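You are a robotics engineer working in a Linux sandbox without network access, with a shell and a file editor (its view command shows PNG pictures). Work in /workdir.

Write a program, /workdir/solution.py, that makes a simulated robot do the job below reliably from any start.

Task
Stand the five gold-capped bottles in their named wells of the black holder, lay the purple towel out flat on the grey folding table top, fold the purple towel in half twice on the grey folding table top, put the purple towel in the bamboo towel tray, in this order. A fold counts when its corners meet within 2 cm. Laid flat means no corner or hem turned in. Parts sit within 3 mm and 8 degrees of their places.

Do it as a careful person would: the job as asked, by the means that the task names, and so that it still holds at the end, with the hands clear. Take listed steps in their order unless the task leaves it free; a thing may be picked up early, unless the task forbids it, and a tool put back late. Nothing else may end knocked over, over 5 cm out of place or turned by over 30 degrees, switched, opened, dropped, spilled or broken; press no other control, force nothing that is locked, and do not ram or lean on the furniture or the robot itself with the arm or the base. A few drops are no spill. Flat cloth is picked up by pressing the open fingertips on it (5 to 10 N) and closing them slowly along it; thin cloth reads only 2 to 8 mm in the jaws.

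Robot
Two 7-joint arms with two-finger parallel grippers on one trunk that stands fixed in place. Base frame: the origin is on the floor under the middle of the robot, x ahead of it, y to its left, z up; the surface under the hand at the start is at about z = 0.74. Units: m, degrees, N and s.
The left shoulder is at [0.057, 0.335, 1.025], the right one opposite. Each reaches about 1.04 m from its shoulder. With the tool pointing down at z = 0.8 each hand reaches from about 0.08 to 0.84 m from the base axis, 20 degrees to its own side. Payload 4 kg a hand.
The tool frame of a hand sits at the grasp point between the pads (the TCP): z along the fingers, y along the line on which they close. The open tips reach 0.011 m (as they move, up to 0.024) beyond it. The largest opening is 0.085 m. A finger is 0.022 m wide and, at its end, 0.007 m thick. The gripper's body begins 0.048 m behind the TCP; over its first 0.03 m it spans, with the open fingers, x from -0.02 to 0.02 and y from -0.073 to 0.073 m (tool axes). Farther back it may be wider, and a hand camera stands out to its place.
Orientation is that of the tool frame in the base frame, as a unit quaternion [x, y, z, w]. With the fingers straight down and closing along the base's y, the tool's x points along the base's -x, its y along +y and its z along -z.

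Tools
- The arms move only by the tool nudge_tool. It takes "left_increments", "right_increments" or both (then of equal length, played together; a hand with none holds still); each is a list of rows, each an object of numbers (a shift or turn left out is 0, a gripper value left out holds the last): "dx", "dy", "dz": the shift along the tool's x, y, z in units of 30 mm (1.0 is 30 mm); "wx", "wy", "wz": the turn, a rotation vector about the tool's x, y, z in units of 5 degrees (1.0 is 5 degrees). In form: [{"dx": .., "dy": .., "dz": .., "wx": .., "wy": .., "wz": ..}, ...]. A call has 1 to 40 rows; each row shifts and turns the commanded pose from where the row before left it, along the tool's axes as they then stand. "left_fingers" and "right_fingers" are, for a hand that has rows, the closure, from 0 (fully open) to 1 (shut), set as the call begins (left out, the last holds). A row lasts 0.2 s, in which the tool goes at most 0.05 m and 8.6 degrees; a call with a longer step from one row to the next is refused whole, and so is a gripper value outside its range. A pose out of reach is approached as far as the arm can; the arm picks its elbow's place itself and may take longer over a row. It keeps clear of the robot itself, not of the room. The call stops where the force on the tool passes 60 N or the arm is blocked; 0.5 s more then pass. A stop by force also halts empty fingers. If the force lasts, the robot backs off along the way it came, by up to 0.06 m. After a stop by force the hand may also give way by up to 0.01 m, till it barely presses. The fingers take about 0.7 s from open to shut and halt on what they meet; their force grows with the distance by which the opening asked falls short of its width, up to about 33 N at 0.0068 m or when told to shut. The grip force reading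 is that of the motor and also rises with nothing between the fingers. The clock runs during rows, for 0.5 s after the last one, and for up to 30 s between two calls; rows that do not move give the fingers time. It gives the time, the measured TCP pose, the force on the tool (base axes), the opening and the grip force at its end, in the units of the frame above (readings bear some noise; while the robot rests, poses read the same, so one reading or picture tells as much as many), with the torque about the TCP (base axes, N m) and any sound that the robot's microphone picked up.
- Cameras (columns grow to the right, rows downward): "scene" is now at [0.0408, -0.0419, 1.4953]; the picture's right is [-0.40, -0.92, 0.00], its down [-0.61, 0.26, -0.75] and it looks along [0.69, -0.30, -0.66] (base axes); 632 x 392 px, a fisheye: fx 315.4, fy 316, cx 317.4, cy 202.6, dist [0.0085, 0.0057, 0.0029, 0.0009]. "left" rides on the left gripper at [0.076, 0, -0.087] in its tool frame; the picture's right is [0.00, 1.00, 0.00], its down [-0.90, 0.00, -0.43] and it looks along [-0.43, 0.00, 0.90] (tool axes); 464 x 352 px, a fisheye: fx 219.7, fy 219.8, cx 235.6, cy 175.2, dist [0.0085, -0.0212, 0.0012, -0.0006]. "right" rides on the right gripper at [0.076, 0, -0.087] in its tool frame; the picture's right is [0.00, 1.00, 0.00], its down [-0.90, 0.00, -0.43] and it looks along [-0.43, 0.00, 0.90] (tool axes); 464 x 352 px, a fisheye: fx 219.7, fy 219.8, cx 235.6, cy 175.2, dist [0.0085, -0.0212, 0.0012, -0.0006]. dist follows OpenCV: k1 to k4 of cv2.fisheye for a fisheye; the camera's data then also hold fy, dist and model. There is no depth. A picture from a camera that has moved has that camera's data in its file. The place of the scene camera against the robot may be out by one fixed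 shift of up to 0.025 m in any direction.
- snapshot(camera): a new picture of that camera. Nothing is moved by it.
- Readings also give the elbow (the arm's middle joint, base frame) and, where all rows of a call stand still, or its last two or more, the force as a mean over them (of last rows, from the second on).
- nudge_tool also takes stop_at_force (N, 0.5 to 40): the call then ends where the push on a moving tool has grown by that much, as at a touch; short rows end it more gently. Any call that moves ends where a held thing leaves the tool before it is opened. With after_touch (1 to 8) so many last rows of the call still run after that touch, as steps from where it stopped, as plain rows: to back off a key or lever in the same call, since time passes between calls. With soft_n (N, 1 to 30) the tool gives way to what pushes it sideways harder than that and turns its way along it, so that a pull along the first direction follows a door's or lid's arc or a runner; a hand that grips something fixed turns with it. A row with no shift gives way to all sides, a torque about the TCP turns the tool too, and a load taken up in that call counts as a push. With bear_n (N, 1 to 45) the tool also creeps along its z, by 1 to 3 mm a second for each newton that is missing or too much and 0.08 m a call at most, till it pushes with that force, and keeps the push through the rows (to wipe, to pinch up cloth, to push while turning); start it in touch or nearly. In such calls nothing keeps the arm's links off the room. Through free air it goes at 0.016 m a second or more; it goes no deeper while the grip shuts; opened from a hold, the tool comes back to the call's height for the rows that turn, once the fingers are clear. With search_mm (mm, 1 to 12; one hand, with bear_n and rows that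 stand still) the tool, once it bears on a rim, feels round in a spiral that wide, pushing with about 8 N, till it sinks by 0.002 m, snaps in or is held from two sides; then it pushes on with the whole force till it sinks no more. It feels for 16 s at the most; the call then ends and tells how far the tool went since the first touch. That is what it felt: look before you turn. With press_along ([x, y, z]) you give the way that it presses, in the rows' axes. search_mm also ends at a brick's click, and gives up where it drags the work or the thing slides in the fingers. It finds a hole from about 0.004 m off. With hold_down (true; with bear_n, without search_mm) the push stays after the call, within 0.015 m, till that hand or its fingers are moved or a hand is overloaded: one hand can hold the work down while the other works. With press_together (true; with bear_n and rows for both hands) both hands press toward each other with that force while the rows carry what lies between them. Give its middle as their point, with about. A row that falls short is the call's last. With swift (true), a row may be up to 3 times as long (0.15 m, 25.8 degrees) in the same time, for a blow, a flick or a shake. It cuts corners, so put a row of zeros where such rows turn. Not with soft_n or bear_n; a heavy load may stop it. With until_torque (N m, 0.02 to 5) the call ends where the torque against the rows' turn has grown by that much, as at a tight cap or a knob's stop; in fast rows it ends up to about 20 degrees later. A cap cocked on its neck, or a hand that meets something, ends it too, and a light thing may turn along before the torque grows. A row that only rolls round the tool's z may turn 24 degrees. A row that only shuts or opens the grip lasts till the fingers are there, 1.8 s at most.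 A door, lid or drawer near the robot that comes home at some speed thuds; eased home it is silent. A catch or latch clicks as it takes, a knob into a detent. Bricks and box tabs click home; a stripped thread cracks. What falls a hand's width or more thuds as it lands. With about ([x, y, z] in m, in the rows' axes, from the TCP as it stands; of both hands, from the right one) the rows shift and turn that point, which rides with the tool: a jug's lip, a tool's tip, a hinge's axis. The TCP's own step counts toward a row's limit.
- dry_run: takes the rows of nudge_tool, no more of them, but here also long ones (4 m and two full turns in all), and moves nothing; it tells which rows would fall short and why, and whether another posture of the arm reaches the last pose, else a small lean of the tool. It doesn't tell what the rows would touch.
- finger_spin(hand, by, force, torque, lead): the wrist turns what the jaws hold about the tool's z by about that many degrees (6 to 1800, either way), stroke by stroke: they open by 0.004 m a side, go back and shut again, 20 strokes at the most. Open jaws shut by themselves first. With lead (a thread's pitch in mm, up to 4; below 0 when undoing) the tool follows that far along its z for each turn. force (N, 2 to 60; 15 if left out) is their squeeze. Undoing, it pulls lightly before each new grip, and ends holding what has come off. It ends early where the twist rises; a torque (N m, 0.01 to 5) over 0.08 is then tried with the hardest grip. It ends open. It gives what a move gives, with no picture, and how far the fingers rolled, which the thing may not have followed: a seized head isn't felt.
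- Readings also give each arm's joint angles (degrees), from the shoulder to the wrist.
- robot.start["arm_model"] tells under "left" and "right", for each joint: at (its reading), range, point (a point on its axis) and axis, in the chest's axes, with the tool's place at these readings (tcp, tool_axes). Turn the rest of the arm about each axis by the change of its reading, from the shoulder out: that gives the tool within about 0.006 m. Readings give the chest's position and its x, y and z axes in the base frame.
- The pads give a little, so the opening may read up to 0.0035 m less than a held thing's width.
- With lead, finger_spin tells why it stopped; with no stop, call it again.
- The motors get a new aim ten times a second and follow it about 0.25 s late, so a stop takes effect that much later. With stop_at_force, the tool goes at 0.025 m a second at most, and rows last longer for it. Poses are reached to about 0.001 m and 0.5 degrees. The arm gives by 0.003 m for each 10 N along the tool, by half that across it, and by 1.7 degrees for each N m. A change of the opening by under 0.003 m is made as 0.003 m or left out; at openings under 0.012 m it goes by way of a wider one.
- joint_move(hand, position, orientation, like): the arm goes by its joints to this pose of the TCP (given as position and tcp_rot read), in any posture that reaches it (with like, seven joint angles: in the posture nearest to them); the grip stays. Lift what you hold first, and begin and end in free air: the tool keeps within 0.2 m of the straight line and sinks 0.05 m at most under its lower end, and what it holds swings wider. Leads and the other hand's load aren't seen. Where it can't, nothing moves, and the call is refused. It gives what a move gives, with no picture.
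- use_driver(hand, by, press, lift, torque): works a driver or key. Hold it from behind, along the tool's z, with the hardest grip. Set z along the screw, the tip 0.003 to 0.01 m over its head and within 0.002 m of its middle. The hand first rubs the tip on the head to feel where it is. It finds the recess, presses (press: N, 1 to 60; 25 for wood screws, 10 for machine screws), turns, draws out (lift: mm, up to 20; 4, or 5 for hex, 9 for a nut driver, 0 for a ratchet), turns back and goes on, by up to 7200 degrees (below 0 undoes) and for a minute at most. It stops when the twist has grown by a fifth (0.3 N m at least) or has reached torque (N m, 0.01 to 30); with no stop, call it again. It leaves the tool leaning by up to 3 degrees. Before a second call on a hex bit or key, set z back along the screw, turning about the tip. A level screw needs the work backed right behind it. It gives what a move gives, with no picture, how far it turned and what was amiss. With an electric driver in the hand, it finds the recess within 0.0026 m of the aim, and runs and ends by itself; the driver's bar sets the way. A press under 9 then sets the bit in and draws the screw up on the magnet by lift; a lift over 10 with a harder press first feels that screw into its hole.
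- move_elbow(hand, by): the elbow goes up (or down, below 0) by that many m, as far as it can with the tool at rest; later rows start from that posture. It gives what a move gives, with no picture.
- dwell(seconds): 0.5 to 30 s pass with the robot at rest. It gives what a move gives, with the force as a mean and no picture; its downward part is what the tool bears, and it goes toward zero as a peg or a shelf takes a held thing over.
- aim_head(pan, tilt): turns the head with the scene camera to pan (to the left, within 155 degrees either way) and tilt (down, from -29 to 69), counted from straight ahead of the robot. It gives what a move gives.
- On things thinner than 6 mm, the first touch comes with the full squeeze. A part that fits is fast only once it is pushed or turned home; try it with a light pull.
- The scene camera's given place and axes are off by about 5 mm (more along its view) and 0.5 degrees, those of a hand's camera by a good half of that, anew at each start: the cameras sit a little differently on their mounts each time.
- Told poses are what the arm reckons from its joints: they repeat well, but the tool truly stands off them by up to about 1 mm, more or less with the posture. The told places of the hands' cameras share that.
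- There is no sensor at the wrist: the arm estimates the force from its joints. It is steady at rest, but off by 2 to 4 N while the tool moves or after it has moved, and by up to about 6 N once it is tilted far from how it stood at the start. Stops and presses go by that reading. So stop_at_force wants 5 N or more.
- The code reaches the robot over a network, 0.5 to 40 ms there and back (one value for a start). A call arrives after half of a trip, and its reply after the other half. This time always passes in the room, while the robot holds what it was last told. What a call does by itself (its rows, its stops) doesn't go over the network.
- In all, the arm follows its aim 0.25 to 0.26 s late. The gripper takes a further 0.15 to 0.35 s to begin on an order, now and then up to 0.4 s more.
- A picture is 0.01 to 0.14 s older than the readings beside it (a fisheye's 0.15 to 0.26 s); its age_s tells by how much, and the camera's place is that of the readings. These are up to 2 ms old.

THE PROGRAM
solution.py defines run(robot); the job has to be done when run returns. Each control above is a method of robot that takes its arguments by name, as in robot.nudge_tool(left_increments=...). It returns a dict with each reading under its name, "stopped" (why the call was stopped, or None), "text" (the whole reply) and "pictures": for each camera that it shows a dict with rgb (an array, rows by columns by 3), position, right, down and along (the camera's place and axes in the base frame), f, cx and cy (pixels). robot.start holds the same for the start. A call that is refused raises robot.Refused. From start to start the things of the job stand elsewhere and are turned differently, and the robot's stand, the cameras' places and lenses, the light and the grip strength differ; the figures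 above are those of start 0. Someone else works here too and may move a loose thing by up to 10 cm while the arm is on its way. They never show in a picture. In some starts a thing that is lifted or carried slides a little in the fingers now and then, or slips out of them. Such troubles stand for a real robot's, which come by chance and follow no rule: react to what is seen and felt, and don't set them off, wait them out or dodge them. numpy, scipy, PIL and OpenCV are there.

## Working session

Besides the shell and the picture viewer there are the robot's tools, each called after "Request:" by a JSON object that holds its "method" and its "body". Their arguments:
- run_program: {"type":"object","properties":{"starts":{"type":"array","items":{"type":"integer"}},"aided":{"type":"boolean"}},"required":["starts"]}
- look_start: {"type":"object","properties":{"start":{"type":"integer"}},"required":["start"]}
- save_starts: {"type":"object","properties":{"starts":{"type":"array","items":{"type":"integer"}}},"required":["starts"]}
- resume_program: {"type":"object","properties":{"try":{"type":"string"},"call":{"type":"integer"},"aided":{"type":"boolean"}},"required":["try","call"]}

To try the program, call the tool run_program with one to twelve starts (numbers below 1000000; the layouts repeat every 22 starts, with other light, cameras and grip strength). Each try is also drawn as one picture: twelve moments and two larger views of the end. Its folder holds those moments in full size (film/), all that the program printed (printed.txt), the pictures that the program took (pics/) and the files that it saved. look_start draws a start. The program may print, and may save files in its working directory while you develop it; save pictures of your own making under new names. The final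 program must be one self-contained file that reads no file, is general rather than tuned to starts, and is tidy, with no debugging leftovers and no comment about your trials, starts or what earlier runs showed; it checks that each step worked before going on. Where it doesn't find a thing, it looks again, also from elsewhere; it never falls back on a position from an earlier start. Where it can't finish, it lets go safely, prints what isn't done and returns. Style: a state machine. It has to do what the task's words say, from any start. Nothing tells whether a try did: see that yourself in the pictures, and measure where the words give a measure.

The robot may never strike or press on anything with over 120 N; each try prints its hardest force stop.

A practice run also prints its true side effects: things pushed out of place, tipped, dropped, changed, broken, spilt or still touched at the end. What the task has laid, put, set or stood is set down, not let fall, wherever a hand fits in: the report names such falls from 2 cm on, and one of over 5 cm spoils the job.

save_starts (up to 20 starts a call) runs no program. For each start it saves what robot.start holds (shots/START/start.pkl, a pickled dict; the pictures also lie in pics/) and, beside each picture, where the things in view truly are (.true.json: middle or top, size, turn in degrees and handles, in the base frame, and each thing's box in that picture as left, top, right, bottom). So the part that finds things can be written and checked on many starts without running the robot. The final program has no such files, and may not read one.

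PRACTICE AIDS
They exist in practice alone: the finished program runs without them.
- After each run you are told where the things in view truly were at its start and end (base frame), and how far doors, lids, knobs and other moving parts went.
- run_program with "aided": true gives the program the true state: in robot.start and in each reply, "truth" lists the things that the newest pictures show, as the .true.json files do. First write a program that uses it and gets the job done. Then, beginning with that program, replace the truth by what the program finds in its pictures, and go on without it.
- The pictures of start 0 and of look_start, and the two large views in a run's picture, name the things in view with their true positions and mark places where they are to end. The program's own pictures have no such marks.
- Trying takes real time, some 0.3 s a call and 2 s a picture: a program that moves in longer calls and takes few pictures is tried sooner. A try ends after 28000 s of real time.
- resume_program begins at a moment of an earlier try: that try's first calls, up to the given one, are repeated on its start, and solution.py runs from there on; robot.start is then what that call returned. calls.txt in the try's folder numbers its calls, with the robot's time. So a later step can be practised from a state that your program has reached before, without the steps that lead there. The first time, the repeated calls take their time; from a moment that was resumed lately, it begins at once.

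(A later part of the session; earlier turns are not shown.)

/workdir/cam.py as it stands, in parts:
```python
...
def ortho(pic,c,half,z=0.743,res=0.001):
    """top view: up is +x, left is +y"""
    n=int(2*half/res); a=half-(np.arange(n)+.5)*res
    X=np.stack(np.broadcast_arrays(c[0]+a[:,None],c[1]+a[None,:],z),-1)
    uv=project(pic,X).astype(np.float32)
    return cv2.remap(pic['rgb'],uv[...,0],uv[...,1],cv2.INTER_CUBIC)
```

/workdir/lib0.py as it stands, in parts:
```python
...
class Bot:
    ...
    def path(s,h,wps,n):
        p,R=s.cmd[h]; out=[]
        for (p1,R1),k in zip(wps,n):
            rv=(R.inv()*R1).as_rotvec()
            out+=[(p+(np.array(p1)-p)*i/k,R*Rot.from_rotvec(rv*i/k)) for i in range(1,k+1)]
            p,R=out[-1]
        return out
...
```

View /workdir/v/a.jpg

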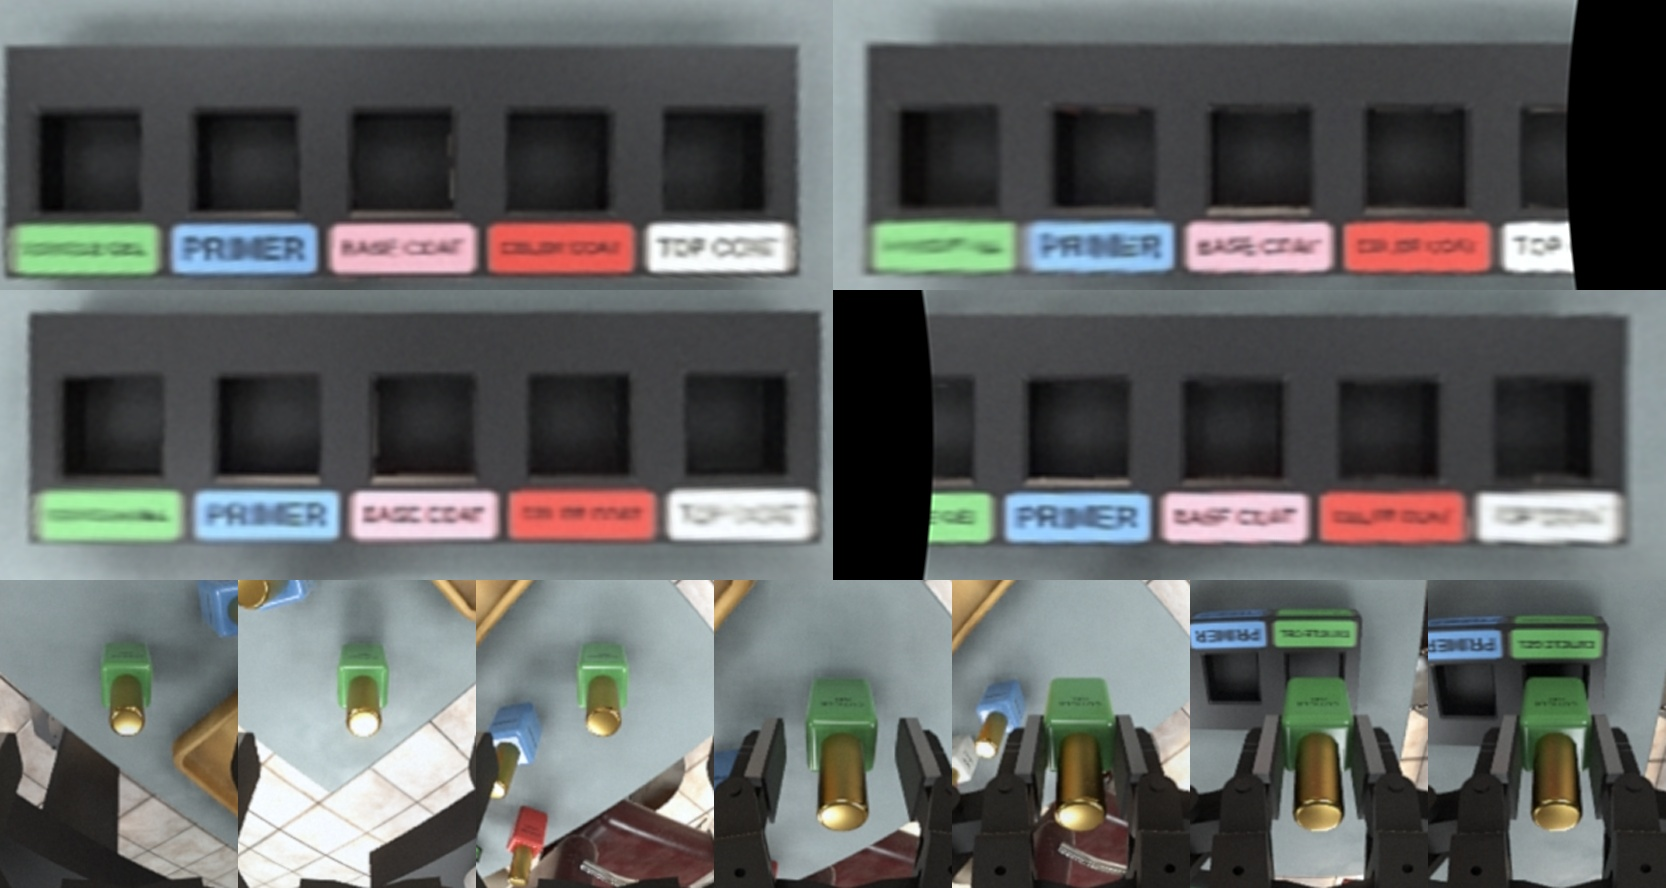

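```bash
cd /workdir && ls && cat lib1.py && cat cam.py && cat tools/top.py tools/cat.py && ls runs
```

```text
__pycache__
cam.py
counter.txt
lib0.py
lib1.py
pics
runs
shots
solution.py
start0
tools
v
import numpy as np, cv2, json, pickle, time, os, re
from scipy.spatial.transform import Rotation as Rot
LOG=open('log.txt','a')
def rnd(x):
    if isinstance(x,(np.ndarray,float,np.floating)): return np.round(x,4).tolist()
    return x
def log(*a): print(*map(rnd,a),file=LOG,flush=True)
m=re.search(r'start(\d+)',os.getcwd()); START=int(m.group(1)) if m else 0
A=lambda *a: np.array(a,float)
Z=A(0,0,1); TZ=0.74
H=('left','right'); SIDE={'left':1,'right':-1}
SH={'left':A(0.057,0.335,1.025),'right':A(0.057,-0.335,1.025)}
DOWN=Rot.from_quat([0,1,0,0])
def hd(a): return A(np.cos(np.radians(a)),np.sin(np.radians(a)))
def ang(v): return float(np.degrees(np.arctan2(v[1],v[0])))
def unit(v): return v/np.linalg.norm(v)
def P(xy,z,yaw,lean=(0,0)): return A(xy[0],xy[1],z,yaw,lean[0],lean[1])
def rot(q): return Rot.from_rotvec([q[5],-q[4],0],degrees=True)*Rot.from_euler('z',q[3],degrees=True)*DOWN
def unrot(p,R,near):
    z=R.apply(Z); a=np.degrees(np.arccos(np.clip(-z[2],-1,1))); l=z[:2]/max(1e-9,np.linalg.norm(z[:2]))*a
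    y=(Rot.from_rotvec([l[1],-l[0],0],degrees=True).inv()*R*DOWN.inv()).as_rotvec(degrees=True)[2]
    return A(*p,near+(y-near+180)%360-180,*l)
def ext(w): return float(np.interp(w,[0,.008,.017,.025,.034,.042,.0512,.0685,.0853],[.0237,.0242,.0242,.0239,.023,.0222,.0208,.0168,.0107]))
def clo(w): return float(np.clip(1-w/0.0853,0,1))
def tipdrop(q,w):
    R=rot(q); return max(-R.apply([sx*0.011,sy*(w/2+0.004),ext(w)])[2] for sx in(-1,1) for sy in(-1,1))
def tip(xy,z,yaw,lean=(0,0),w=0.0):
    """pose whose fingertip middle is at xy,z"""
    q=P(xy,z,yaw,lean); q[:3]-=rot(q).apply([0,0,ext(w)]); return q
def reach(h,q):
    z=rot(q).apply(Z); W=q[:3]-0.3095*z; v=W-SH[h]; d=np.linalg.norm(v)
    if d>0.734: return d,180
    a=np.arccos((0.3143**2+d*d-0.4208**2)/(2*0.3143*d)); up=unit(Z-v*(v[2]/d/d))
    fore=v/d*np.cos(a)-up*np.sin(a)
    return d,np.degrees(np.arccos(fore@z))
def easy(h,q):
    q=q.copy(); u=unit((q[:3]-SH[h])[:2])
    for i in range(60):
        d,b=reach(h,q)
        if d<0.27: q[4:]-=u*1.5; continue
        if d<0.705 and b<102: break
        q[4:]+=u*1.5
    return q
class Bot:
    def __init__(s,robot,yaws=(0,0)):
        s.r=robot; s.last=robot.start; s.n=0; s.truth=robot.start.get('truth'); s.t0=time.time()
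        s.cmd={h:A(0,0,0,y,0,0) for h,y in zip(H,yaws)}
        for h in H:
            j=s.last[h+'_joint angles']
            if yaws==(0,0): s.cmd[h][3]=SIDE[h]*(150-j[6])
        s.sync()
    def meas(s,h):
        return unrot(np.array(s.last[h+'_position'],float),Rot.from_quat(s.last[h+'_tcp_rot']),s.cmd[h][3])
    def sync(s,*hs):
        for h in hs or H: s.cmd[h]=s.meas(h)
    def rows(s,q,poses):
        out=[]
        for n in poses:
            R=rot(q); d=R.inv().apply(n[:3]-q[:3])/0.03; w=(R.inv()*rot(n)).as_rotvec(degrees=True)/5
            out.append(dict(zip(('dx','dy','dz','wx','wy','wz'),map(float,[*d,*w])))); q=n
        return out
    def move(s,step=0.045,astep=8,fingers={},hold=0,auto=False,**kw):
        W={}
        for h in H:
            if h in kw:
                w=kw.pop(h); W[h]=[s.cmd[h]]+(w if isinstance(w,list) else [w])
        n=np.max([[max(1,np.ceil(max(np.linalg.norm((b-a)[:3])/step,(abs((b-a)[3])+np.linalg.norm((b-a)[4:]))/astep))) for a,b in zip(w,w[1:])] for w in W.values()],0).astype(int)
        Q={h:[a+(b-a)*i/k for a,b,k in zip(w,w[1:],n) for i in range(1,k+1)]+[w[-1]]*hold for h,w in W.items()}
        N=len(next(iter(Q.values())))
        for i in range(0,N,40):
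            a={h+'_increments':s.rows(s.cmd[h],p[i:i+40]) for h,p in Q.items()}
            for h,f in fingers.items(): a[h+'_fingers']=f
            s.last=s.r.nudge_tool(**a,**kw); s.n+=1
            for h,p in Q.items(): s.cmd[h]=p[i:i+40][-1].copy()
            short=[l for l in s.last['text'].split('\n') if 'short' in l]
            if s.last['stopped'] or short:
                if 'stop_at_force' not in kw or short: log('STOP',s.last['stopped'],short)
                s.sync(*Q); break
        for h in Q:
            e=np.linalg.norm((s.meas(h)-s.cmd[h])[:3])
            if e>0.008: log('  off',h,e,s.cmd[h],s.meas(h),s.last[h+'_joint angles'])
        return s.last
    def grip(s,fingers,n=1,**kw):
        a={}
        for h,f in fingers.items(): a[h+'_increments']=[{'dx':0}]*n; a[h+'_fingers']=f
        s.last=s.r.nudge_tool(**a,**kw); s.n+=1
        if s.last['stopped']: log('STOP',s.last['stopped'])
        return s.last
    def rel(s,**kw):
        s.move(**{k:(s.cmd[k]+np.pad(v,(0,6-len(v))) if k in H else v) for k,v in kw.items()})
    def snap(s,cam,name=None):
        r=s.r.snapshot(camera=cam); s.n+=1
        p=r['pictures'][cam]; s.truth=s.last['truth']=r.get('truth')
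        name=f'p{s.n:03d}_{name or cam}'
        pickle.dump({'pic':p,'truth':r.get('truth'),'r':{k:v for k,v in s.last.items() if k not in('pictures','truth')}},open(name+'.pkl','wb'))
        cv2.imwrite(name+'.png',p['rgb'][...,::-1])
        return p
    def head(s,pan,tilt):
        s.last=s.r.aim_head(pan=float(pan),tilt=float(tilt)); s.n+=1
    def thing(s,name):
        for t in s.last.get('truth') or s.truth or []:
            if t['name']==name: return t
    def towel(s,tag='',o=A(0,0,0)):
        t=s.thing('purple towel')
        if not t: log(tag,'no towel'); return
        c=np.array(t['own_corners'])
        log(f'[{s.n}]',tag,'towel',np.round((c-o)*1000).astype(int).tolist(),'top',t['top_z'],'open',t['lies_open'],{k:v for k,v in t.items() if k not in('name','corners','box','own_corners','centre','top_z','lies_open')} or '')
        return c
    def show(s,h,tag=''):
        l=s.last
        log(f'[{s.n} t={l["t"]} real={time.time()-s.t0:.0f}]',tag,h,l[h+'_position'],'F',l[h+'_force'],'w',l[h+'_grip_width'],l[h+'_grip_force'],'q',[round(x) for x in l[h+'_joint angles']])
    def pinch(s,G,w=0.045,f=7,above=0.06,lift=0.02,z=TZ):
        """G: hand -> (xy,yaw,lean)"""
        Q={}
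        for h,(xy,yaw,lean) in G.items():
            q=tip(xy,z,yaw,lean,w); q[2]=z+tipdrop(q,w)+0.006; Q[h]=q
        up=A(0,0,1,0,0,0)
        s.move(**{h:[q+up*max(above,s.cmd[h][2]-q[2]-0.1),q+up*above*0.5,q] for h,q in Q.items()},fingers={h:clo(w) for h in G})
        s.grip({h:clo(w) for h in G},4,bear_n=f)
        s.grip({h:1 for h in G},4,bear_n=f)
        s.rel(**{h:Z*lift for h in G},step=0.01,hold=1); s.sync(*G)
        log(f'[{s.n}] pinch',{h:s.last[h+'_grip_width'] for h in G})
def arc(p0,p1,hgt,z1,yaw0,yaw1,lean0,lean1,n=8,z0=0.01):
    out=[]
    for i in range(1,n+1):
        s=(1-np.cos(np.pi*i/n))/2
        out.append(tip(p0+(p1-p0)*s,TZ+z0+(z1-z0)*s+hgt*np.sin(np.pi*i/n),yaw0+(yaw1-yaw0)*s,lean0+(lean1-lean0)*s))
    return out
def tipof(q): return q[:3]+rot(q).apply([0,0,0.024])
def near_yaw(a,ref): return ref+((a+90-ref+90)%180-90)
mm=lambda v: np.round(np.array(v)*1000).astype(int).tolist()
import numpy as np, cv2
def project(pic,X):
    d=np.asarray(X,float)-pic['position']
    x,y,z=d@pic['right'],d@pic['down'],d@pic['along']
    r=np.hypot(x,y); t=np.arctan2(r,z); k=pic['dist']; t2=t*t
    s=t*(1+t2*(k[0]+t2*(k[1]+t2*(k[2]+t2*k[3]))))/np.maximum(r,1e-9)
    return np.stack([pic['cx']+pic['f']*x*s,pic['cy']+pic['fy']*y*s],-1)
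def ortho(pic,c,half,z=0.743,res=0.001):
    """top view: up is +x, left is +y"""
    n=int(2*half/res); a=half-(np.arange(n)+.5)*res
    X=np.stack(np.broadcast_arrays(c[0]+a[:,None],c[1]+a[None,:],z),-1)
    uv=project(pic,X).astype(np.float32)
    return cv2.remap(pic['rgb'],uv[...,0],uv[...,1],cv2.INTER_CUBIC)
import sys,pickle,cv2,numpy as np
sys.path.insert(0,'/workdir')
from cam import *
# top.py out half res cols files...
out,half,res,cols=sys.argv[1],float(sys.argv[2]),float(sys.argv[3]),int(sys.argv[4])
ims=[]
for f in sys.argv[5:]:
    d=pickle.load(open(f,'rb')); pic=d['pic']
    t=[t for t in d['truth'] or [] if t['name']=='purple towel']
    if t: c=np.array(t[0]['centre'])
    else: c=np.array([0.55,-0.25,0.74])
    im=ortho(pic,c,half,res=res)[...,::-1].copy()
    if t:
        for i,k in enumerate(t[0]['own_corners']):
            k=np.array(k); p=pic['position']; k=p+(k-p)*(0.743-p[2])/(k[2]-p[2])
            uv=(int((half-(k[1]-c[1]))/res),int((half-(k[0]-c[0]))/res))
            cv2.circle(im,uv,2,(0,255,0),-1); cv2.putText(im,str(i),(uv[0]+3,uv[1]-3),0,0.4,(0,255,255),1)
    cv2.putText(im,f.split('start')[-1][:-4],(3,14),0,0.5,(0,0,255),1); ims.append(im)
while len(ims)%cols: ims.append(ims[0]*0)
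cv2.imwrite(out,np.vstack([np.hstack(ims[k:k+cols]) for k in range(0,len(ims),cols)]),[cv2.IMWRITE_JPEG_QUALITY,90])
import sys,cv2,numpy as np
# usage: cat.py out scale cols files...
out,sc,cols=sys.argv[1],float(sys.argv[2]),int(sys.argv[3])
ims=[]
for f in sys.argv[4:]:
    im=cv2.imread(f); im=cv2.resize(im,None,fx=sc,fy=sc,interpolation=cv2.INTER_CUBIC if sc>1 else cv2.INTER_AREA)
    cv2.putText(im,f.split('/')[-1][:-4],(3,14),0,0.5,(0,255,255),1); ims.append(im)
H=max(i.shape[0] for i in ims);W=max(i.shape[1] for i in ims)
ims=[np.pad(i,((0,H-i.shape[0]),(0,W-i.shape[1]),(0,0))) for i in ims]
while len(ims)%cols: ims.append(ims[0]*0)
cv2.imwrite(out,np.vstack([np.hstack(ims[k:k+cols]) for k in range(0,len(ims),cols)]),[cv2.IMWRITE_JPEG_QUALITY,90])
003_start1
004_start0
005_start0
006_start0
006_start1
006_start3
007_start0
007_start1
007_start17
007_start19
007_start20
007_start3
008_start1
009_start1
010_start1
011_start1
012_start1
013_start1
014_start1
015_start1
016_start1
017_start1
018_start1
019_start1
020_start1
021_start1
022_start0
```

```bash
cd /workdir && cat solution.py && ls runs/022_start0 && cat shots/0/pics/*scene*.true.json | head -150
```

```text
import sys
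sys.path.insert(0,'/workdir')
from lib1 import *
def run(robot):
    b=Bot(robot); h='left'
    T=A(*b.thing('grey folding table top')['top']); t=T[:2]; hold=t+A(0.05,0.472)
    B={x['name'].split()[0]:x for x in b.truth if x['name'].endswith('bottle')}
    for yaw in (0,90,180,270):
        b.move(left=easy(h,P(hold-hd(180+yaw)*0.05,0.86,yaw)),hold=2); b.snap(h,f'hold{yaw}')
    k=B['green']; c=A(*k['centre'][:2]); y0=k['yaw']%90
    for yaw in (y0+180,y0+90,y0):
        b.move(left=P(c,0.845,yaw),hold=2); b.snap(h,f'bot{int(yaw)}')
    log(k)
    b.move(left=P(c,0.792,y0),fingers={h:clo(0.046)},step=0.02,hold=2); b.snap(h,'low')
    b.grip({h:clo(0.02)}); b.show(h,'grip'); log(b.thing(k['name']))
    b.rel(left=Z*0.09); b.snap(h,'held')
    w=hold+A(0.004,0.092)
    b.move(left=P(w,0.83,0),hold=2); b.snap(h,'over'); log(b.thing(k['name']))
    b.move(left=P(w,0.785,0),step=0.004,stop_at_force=6); b.show(h,'in'); b.snap(h,'in'); log(b.thing(k['name']))
calls.txt
film
film.png
log.txt
p002_hold0.pkl
p002_hold0.png
p004_hold90.pkl
p004_hold90.png
p006_hold180.pkl
p006_hold180.png
p008_hold270.pkl
p008_hold270.png
p010_bot225.pkl
p010_bot225.png
p012_bot135.pkl
p012_bot135.png
p014_bot45.pkl
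p014_bot45.png
p016_low.pkl
p016_low.png
p019_held.pkl
p019_held.png
p021_over.pkl
p021_over.png
p023_in.pkl
p023_in.png
pics
printed.txt
solution.py
{"time_s": 0.0, "things": [{"name": "green cuticle gel bottle", "centre": [0.389, 0.255, 0.777], "size": [0.028, 0.028, 0.074], "yaw": 135.0, "tilt": 0, "foot_top_z": [0.74, 0.814], "box": [134, 356, 158, 378]}, {"name": "blue primer bottle", "centre": [0.462, 0.245, 0.777], "size": [0.028, 0.028, 0.074], "yaw": -123.0, "tilt": 0, "foot_top_z": [0.74, 0.814], "box": [136, 329, 157, 351]}, {"name": "pink base coat bottle", "centre": [0.586, 0.257, 0.777], "size": [0.028, 0.028, 0.074], "yaw": -14.0, "tilt": 0, "foot_top_z": [0.74, 0.814], "box": [130, 291, 148, 311]}, {"name": "red color coat bottle", "centre": [0.543, 0.318, 0.777], "size": [0.028, 0.028, 0.074], "yaw": -161.0, "tilt": 0, "foot_top_z": [0.74, 0.814], "box": [111, 309, 131, 332]}, {"name": "white top coat bottle", "centre": [0.536, 0.249, 0.777], "size": [0.028, 0.028, 0.074], "yaw": 65.0, "tilt": 0, "foot_top_z": [0.74, 0.814], "box": [133, 306, 153, 327]}, {"name": "purple towel", "centre": [0.775, -0.05, 0.759], "corners": [[0.641, -0.014, 0.743], [0.802, -0.173, 0.743], [0.893, 0.004, 0.744], [0.72, 0.039, 0.743]], "top_z": 0.804, "own_corners": [[0.893, 0.004, 0.744], [0.793, -0.062, 0.743], [0.802, -0.173, 0.743], [0.641, -0.014, 0.743]], "lies_open": 0.31, "box": [203, 212, 262, 270]}, {"name": "grey folding table top", "top": [0.62, -0.27, 0.74], "size": [1.24, 0.58], "yaw": -90.0}, {"name": "towel tray", "top": [0.48, 0.07, 0.745], "size": [0.223, 0.223], "yaw": -90.0}, {"name": "black bottle holder", "centre": [0.67, 0.202, 0.751], "size": [0.232, 0.068, 0.022], "yaw": -90.0, "tilt": 0, "foot_top_z": [0.74, 0.762], "box": [118, 254, 196, 307]}, {"name":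 "bamboo towel tray", "centre": [0.48, 0.07, 0.751], "size": [0.235, 0.235, 0.022], "yaw": -90.0, "tilt": 0, "foot_top_z": [0.74, 0.762], "box": [160, 270, 266, 381]}]}
```

```bash
cd /workdir && python tools/cat.py v/a.jpg 1 3 runs/022_start0/p002*.png runs/022_start0/p004*.png runs/022_start0/p006*.png runs/022_start0/p010*.png runs/022_start0/p016*.png runs/022_start0/p019*.png runs/022_start0/p021*.png runs/022_start0/p023*.png; cat runs/022_start0/log.txt; ls start0/pics pics | head -30
```

```text
{'name': 'green cuticle gel bottle', 'centre': [0.389, 0.255, 0.777], 'size': [0.028, 0.028, 0.074], 'yaw': 135.0, 'tilt': 0, 'foot_top_z': [0.74, 0.814]}
[17 t=24.8 real=39] grip left [0.3885, 0.2552, 0.7926] F [0.3, -0.3, 1.8] w 0.0279 32.5 q [-25, 44, -55, 125, 58, 42, 65]
{'name': 'green cuticle gel bottle', 'centre': [0.389, 0.255, 0.777], 'size': [0.028, 0.028, 0.074], 'yaw': 135.0, 'tilt': 0, 'foot_top_z': [0.74, 0.814]}
{'name': 'green cuticle gel bottle', 'centre': [0.674, 0.294, 0.815], 'size': [0.028, 0.028, 0.074], 'yaw': 90.0, 'tilt': 0, 'foot_top_z': [0.778, 0.852]}
[22 t=30.2 real=49] in left [0.6738, 0.2936, 0.8146] F [0.0, -0.4, -0.2] w 0.0279 32.3 q [-21, 70, -68, 64, 62, 80, 144]
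{'name': 'green cuticle gel bottle', 'centre': [0.674, 0.293, 0.799], 'size': [0.028, 0.028, 0.074], 'yaw': 90.0, 'tilt': 0, 'foot_top_z': [0.762, 0.836]}
pics:

start0/pics:
000_left.json
000_left.png
000_right.json
000_right.png
000_scene.json
000_scene.png
```

View /workdir/v/a.jpg

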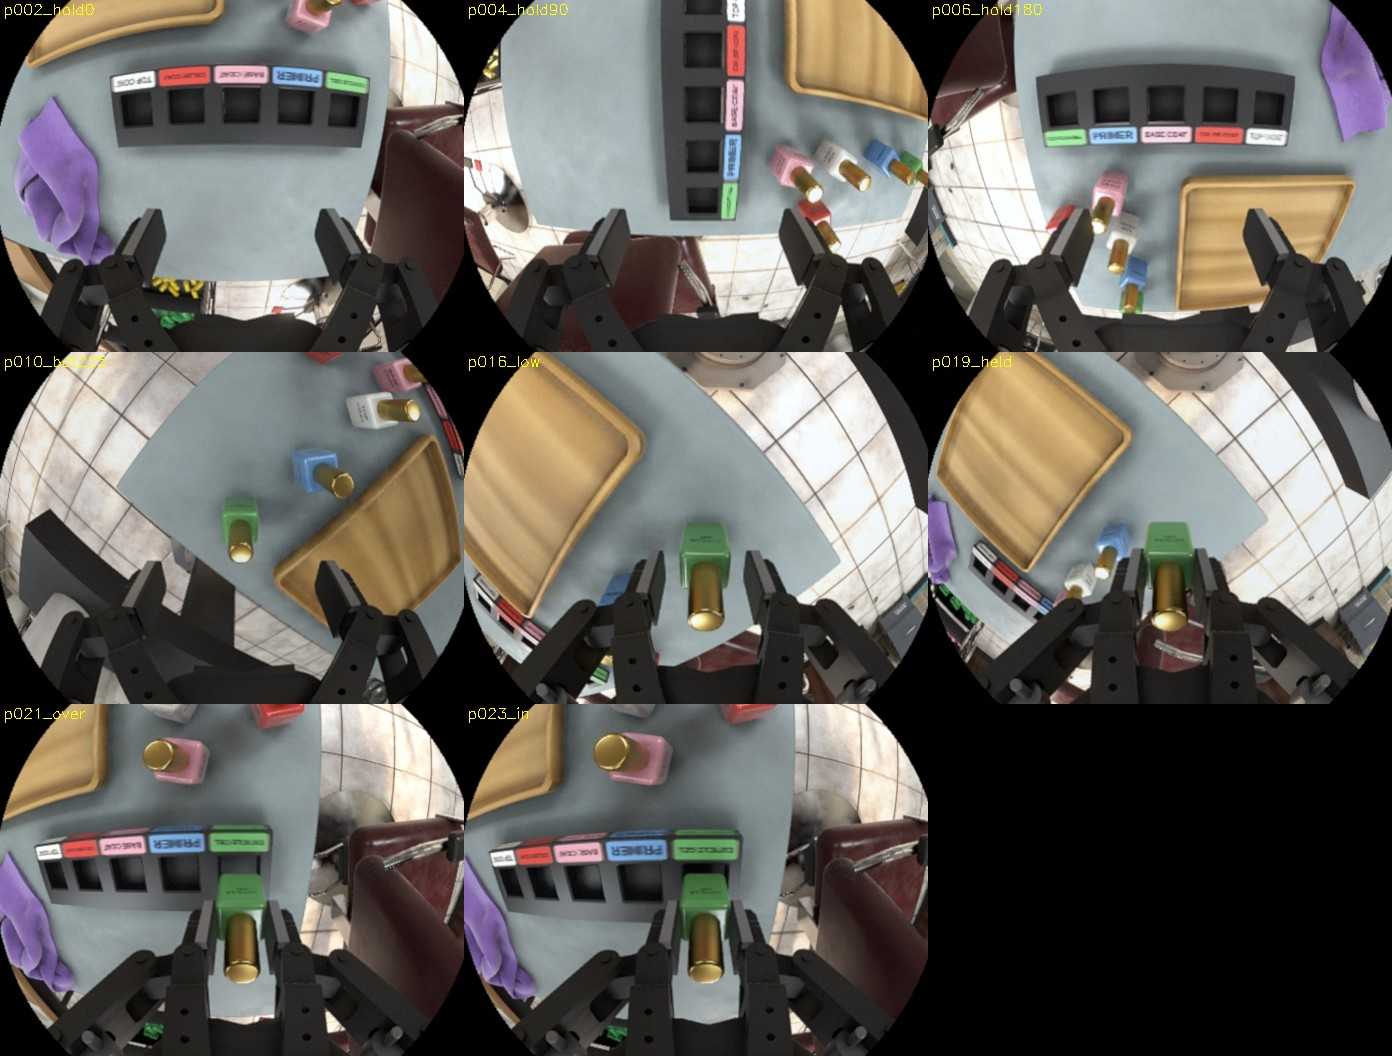

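View /workdir/start0/pics/000_scene.png

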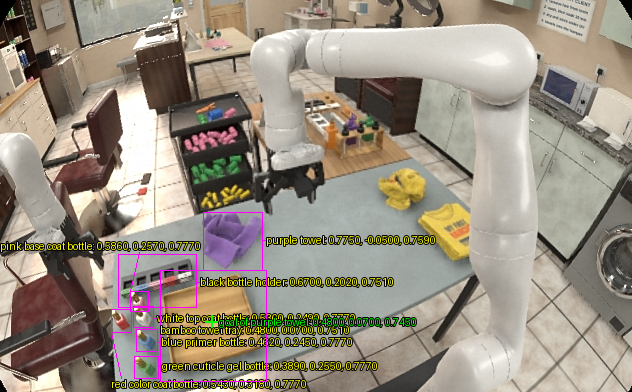

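```bash
cd /workdir && cat > tools/h1.py <<'E'
import sys,pickle,cv2,numpy as np,glob
sys.path.insert(0,'/workdir')
from cam import *
ims=[]
for f in sorted(glob.glob('runs/022_start0/*hold*.pkl')):
    d=pickle.load(open(f,'rb')); pic=d['pic']
    print({k:v for k,v in pic.items() if k!='rgb'})
    res=0.0002;half=0.13
    im=ortho(pic,(0.67,0.202),half,z=0.762,res=res)[...,::-1]
    im=(255*(im/255.)**0.6).astype(np.uint8).copy()
    n=im.shape[0]
    for v in (-.116,-.092,-.046,0,.046,.092,.116): cv2.line(im,(int(n/2-v/res),0),(int(n/2-v/res),n),(0,255,0),1)
    for v in (-.034,0,.034): cv2.line(im,(0,int(n/2-v/res)),(n,int(n/2-v/res)),(0,255,0),1)
    ims.append(im[n//2-210:n//2+210])
cv2.imwrite('v/a.jpg',np.vstack(ims),[cv2.IMWRITE_JPEG_QUALITY,90])
E
python tools/h1.py
```

```text
{'position': array([0.6429, 0.2016, 0.9471]), 'right': array([-0.0021,  1.    ,  0.0011]), 'down': array([0.9037, 0.0014, 0.4283]), 'along': array([ 0.4283,  0.0019, -0.9037]), 'f': 219.7, 'cx': 235.6, 'cy': 175.2, 'fy': 219.8, 'dist': array([ 0.0085, -0.0212,  0.0012, -0.0006]), 'model': 'fisheye', 'age_s': 0.212}
{'position': array([0.6696, 0.1754, 0.9473]), 'right': array([-1.0e+00,  9.0e-04,  2.4e-03]), 'down': array([0.0019, 0.9015, 0.433 ]), 'along': array([-0.0018,  0.433 , -0.9015]), 'f': 219.7, 'cx': 235.6, 'cy': 175.2, 'fy': 219.8, 'dist': array([ 0.0085, -0.0212,  0.0012, -0.0006]), 'model': 'fisheye', 'age_s': 0.195}
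{'position': array([0.6957, 0.2019, 0.9475]), 'right': array([-0.004 , -1.    ,  0.0026]), 'down': array([-0.902 ,  0.0048,  0.4318]), 'along': array([-4.318e-01, -7.000e-04, -9.020e-01]), 'f': 219.7, 'cx': 235.6, 'cy': 175.2, 'fy': 219.8, 'dist': array([ 0.0085, -0.0212,  0.0012, -0.0006]), 'model': 'fisheye', 'age_s': 0.201}
{'position': array([0.669 , 0.2289, 0.9464]), 'right': array([ 1.0e+00, -7.0e-04, -1.2e-03]), 'down': array([-0.    , -0.9012,  0.4334]), 'along': array([-0.0014, -0.4334, -0.9012]), 'f': 219.7, 'cx': 235.6, 'cy': 175.2, 'fy': 219.8, 'dist': array([ 0.0085, -0.0212,  0.0012, -0.0006]), 'model': 'fisheye', 'age_s': 0.218}
```

View /workdir/v/a.jpg

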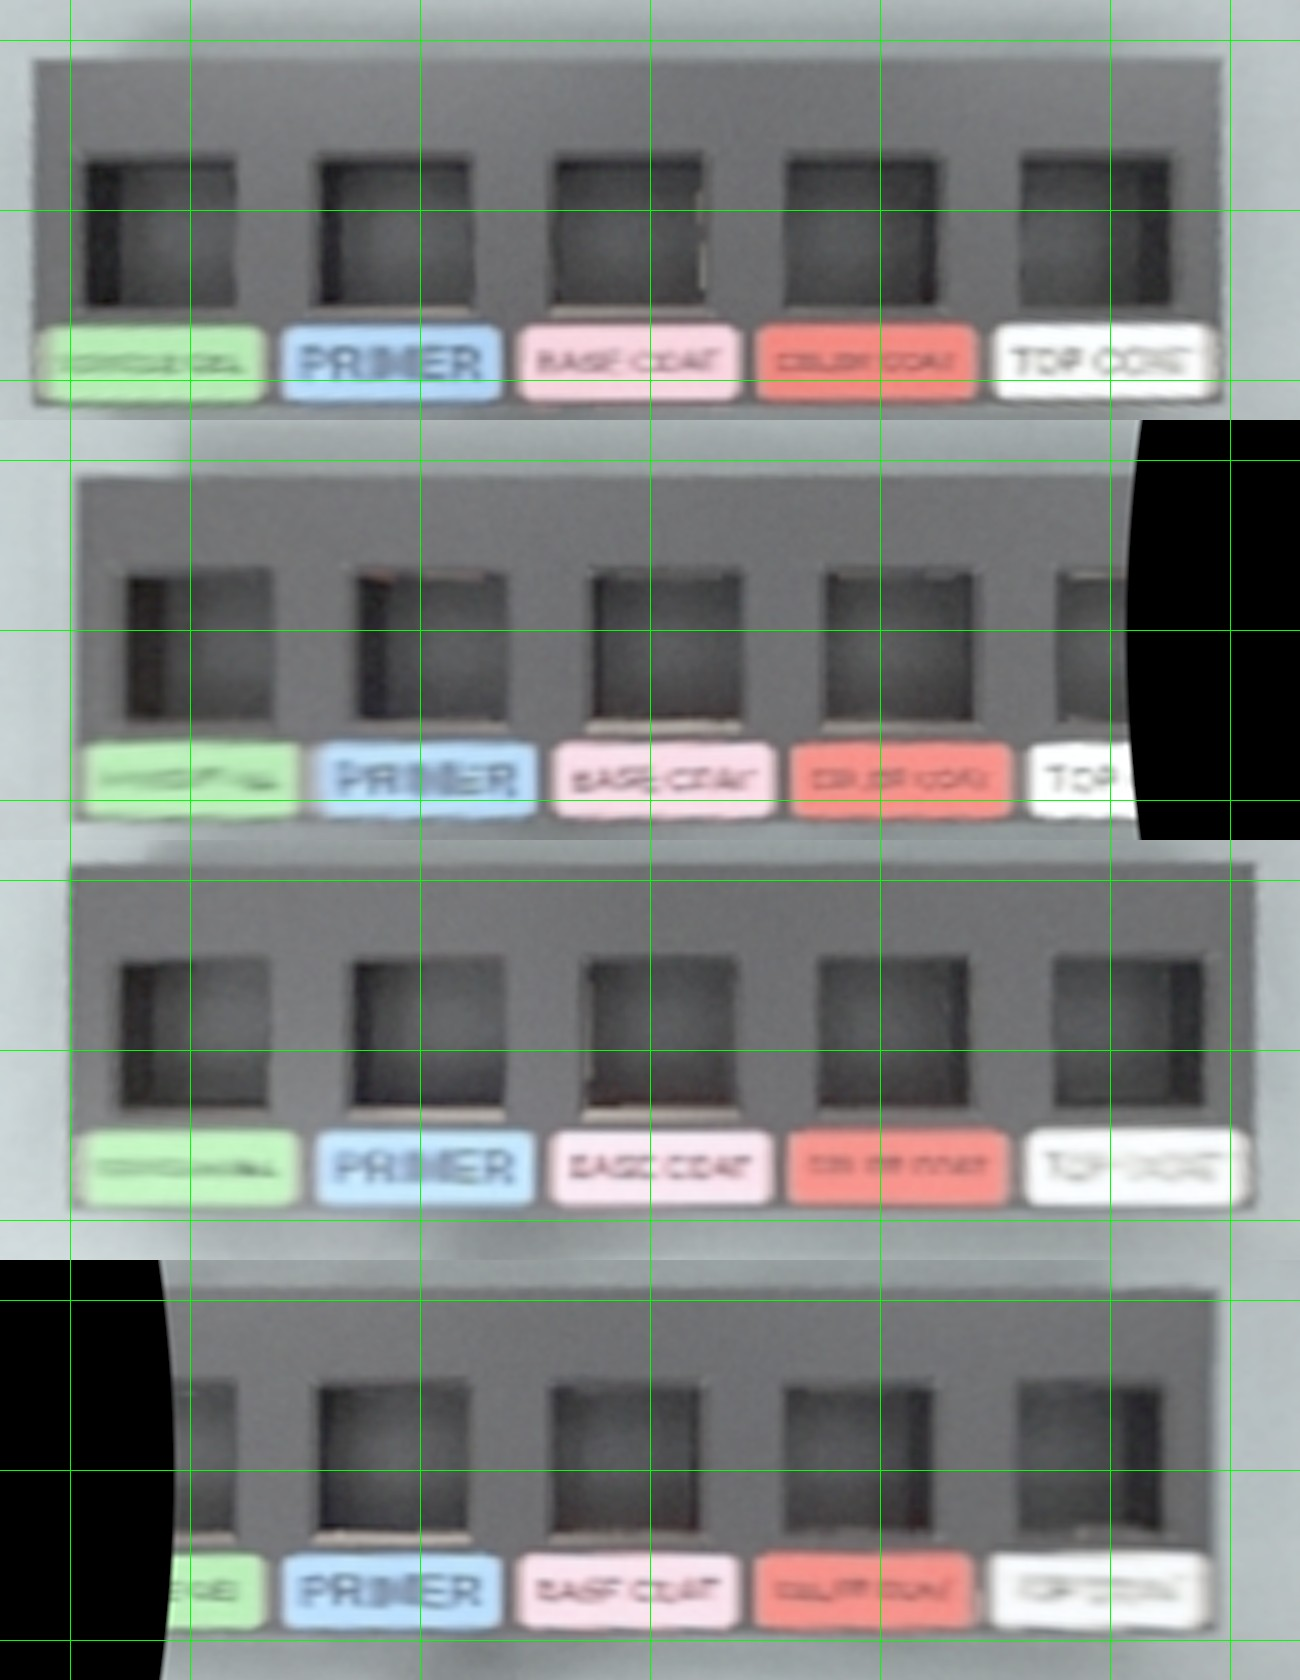

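```bash
cd /workdir && ls runs/007_start0 && cat runs/007_start0/solution.py && python tools/top.py v/a.jpg 0.27 0.0016 4 $(ls runs/007_start*/p*.pkl | grep -v -e hang | tail -n 40 | head -0) $(for d in runs/007_start*; do ls $d/p*.pkl | tail -2; done)
```

```text
calls.txt
film
film.png
log.txt
p007_scene.pkl
p007_scene.png
p012_laid.pkl
p012_laid.png
pics
printed.txt
solution.py
import sys
sys.path.insert(0,'/workdir')
from lib1 import *
def run(robot):
    b=Bot(robot); h='right'
    T=A(*b.thing('grey folding table top')['top']); c=b.towel('start',T)
    b.head(ang(T[:2]),52)
    b.pinch({h:(c[3][:2]+A(0.012,0),-90,(0,0))})
    V={1:(-90,0),3:(-135,0),17:(-180,0),20:(-225,0),0:(-45,0),19:(0,0)}[START]
    a=T[:2]+A(0.0,0.14)
    b.move(right=[easy(h,P(b.cmd[h][:2]+A(0,-0.05),1.0,-90)),easy(h,P(a,1.23,V[0]))],step=0.03,hold=5); b.show(h,'hang')
    b.snap('scene'); b.towel('hang',T)
    e=a+A(0,-0.42)
    b.move(right=[easy(h,P(a+A(0,-0.05),1.17,V[0])),P(e,0.78,V[0])],step=0.02); b.show(h,'laid')
    b.grip({h:0.4}); b.rel(right=Z*0.08)
    b.move(right=easy(h,P(T[:2]+A(0.07,-0.08),1.0,-20)),fingers={h:0})
    b.snap(h,'laid'); b.towel('laid',T); b.show(h,'end')
```

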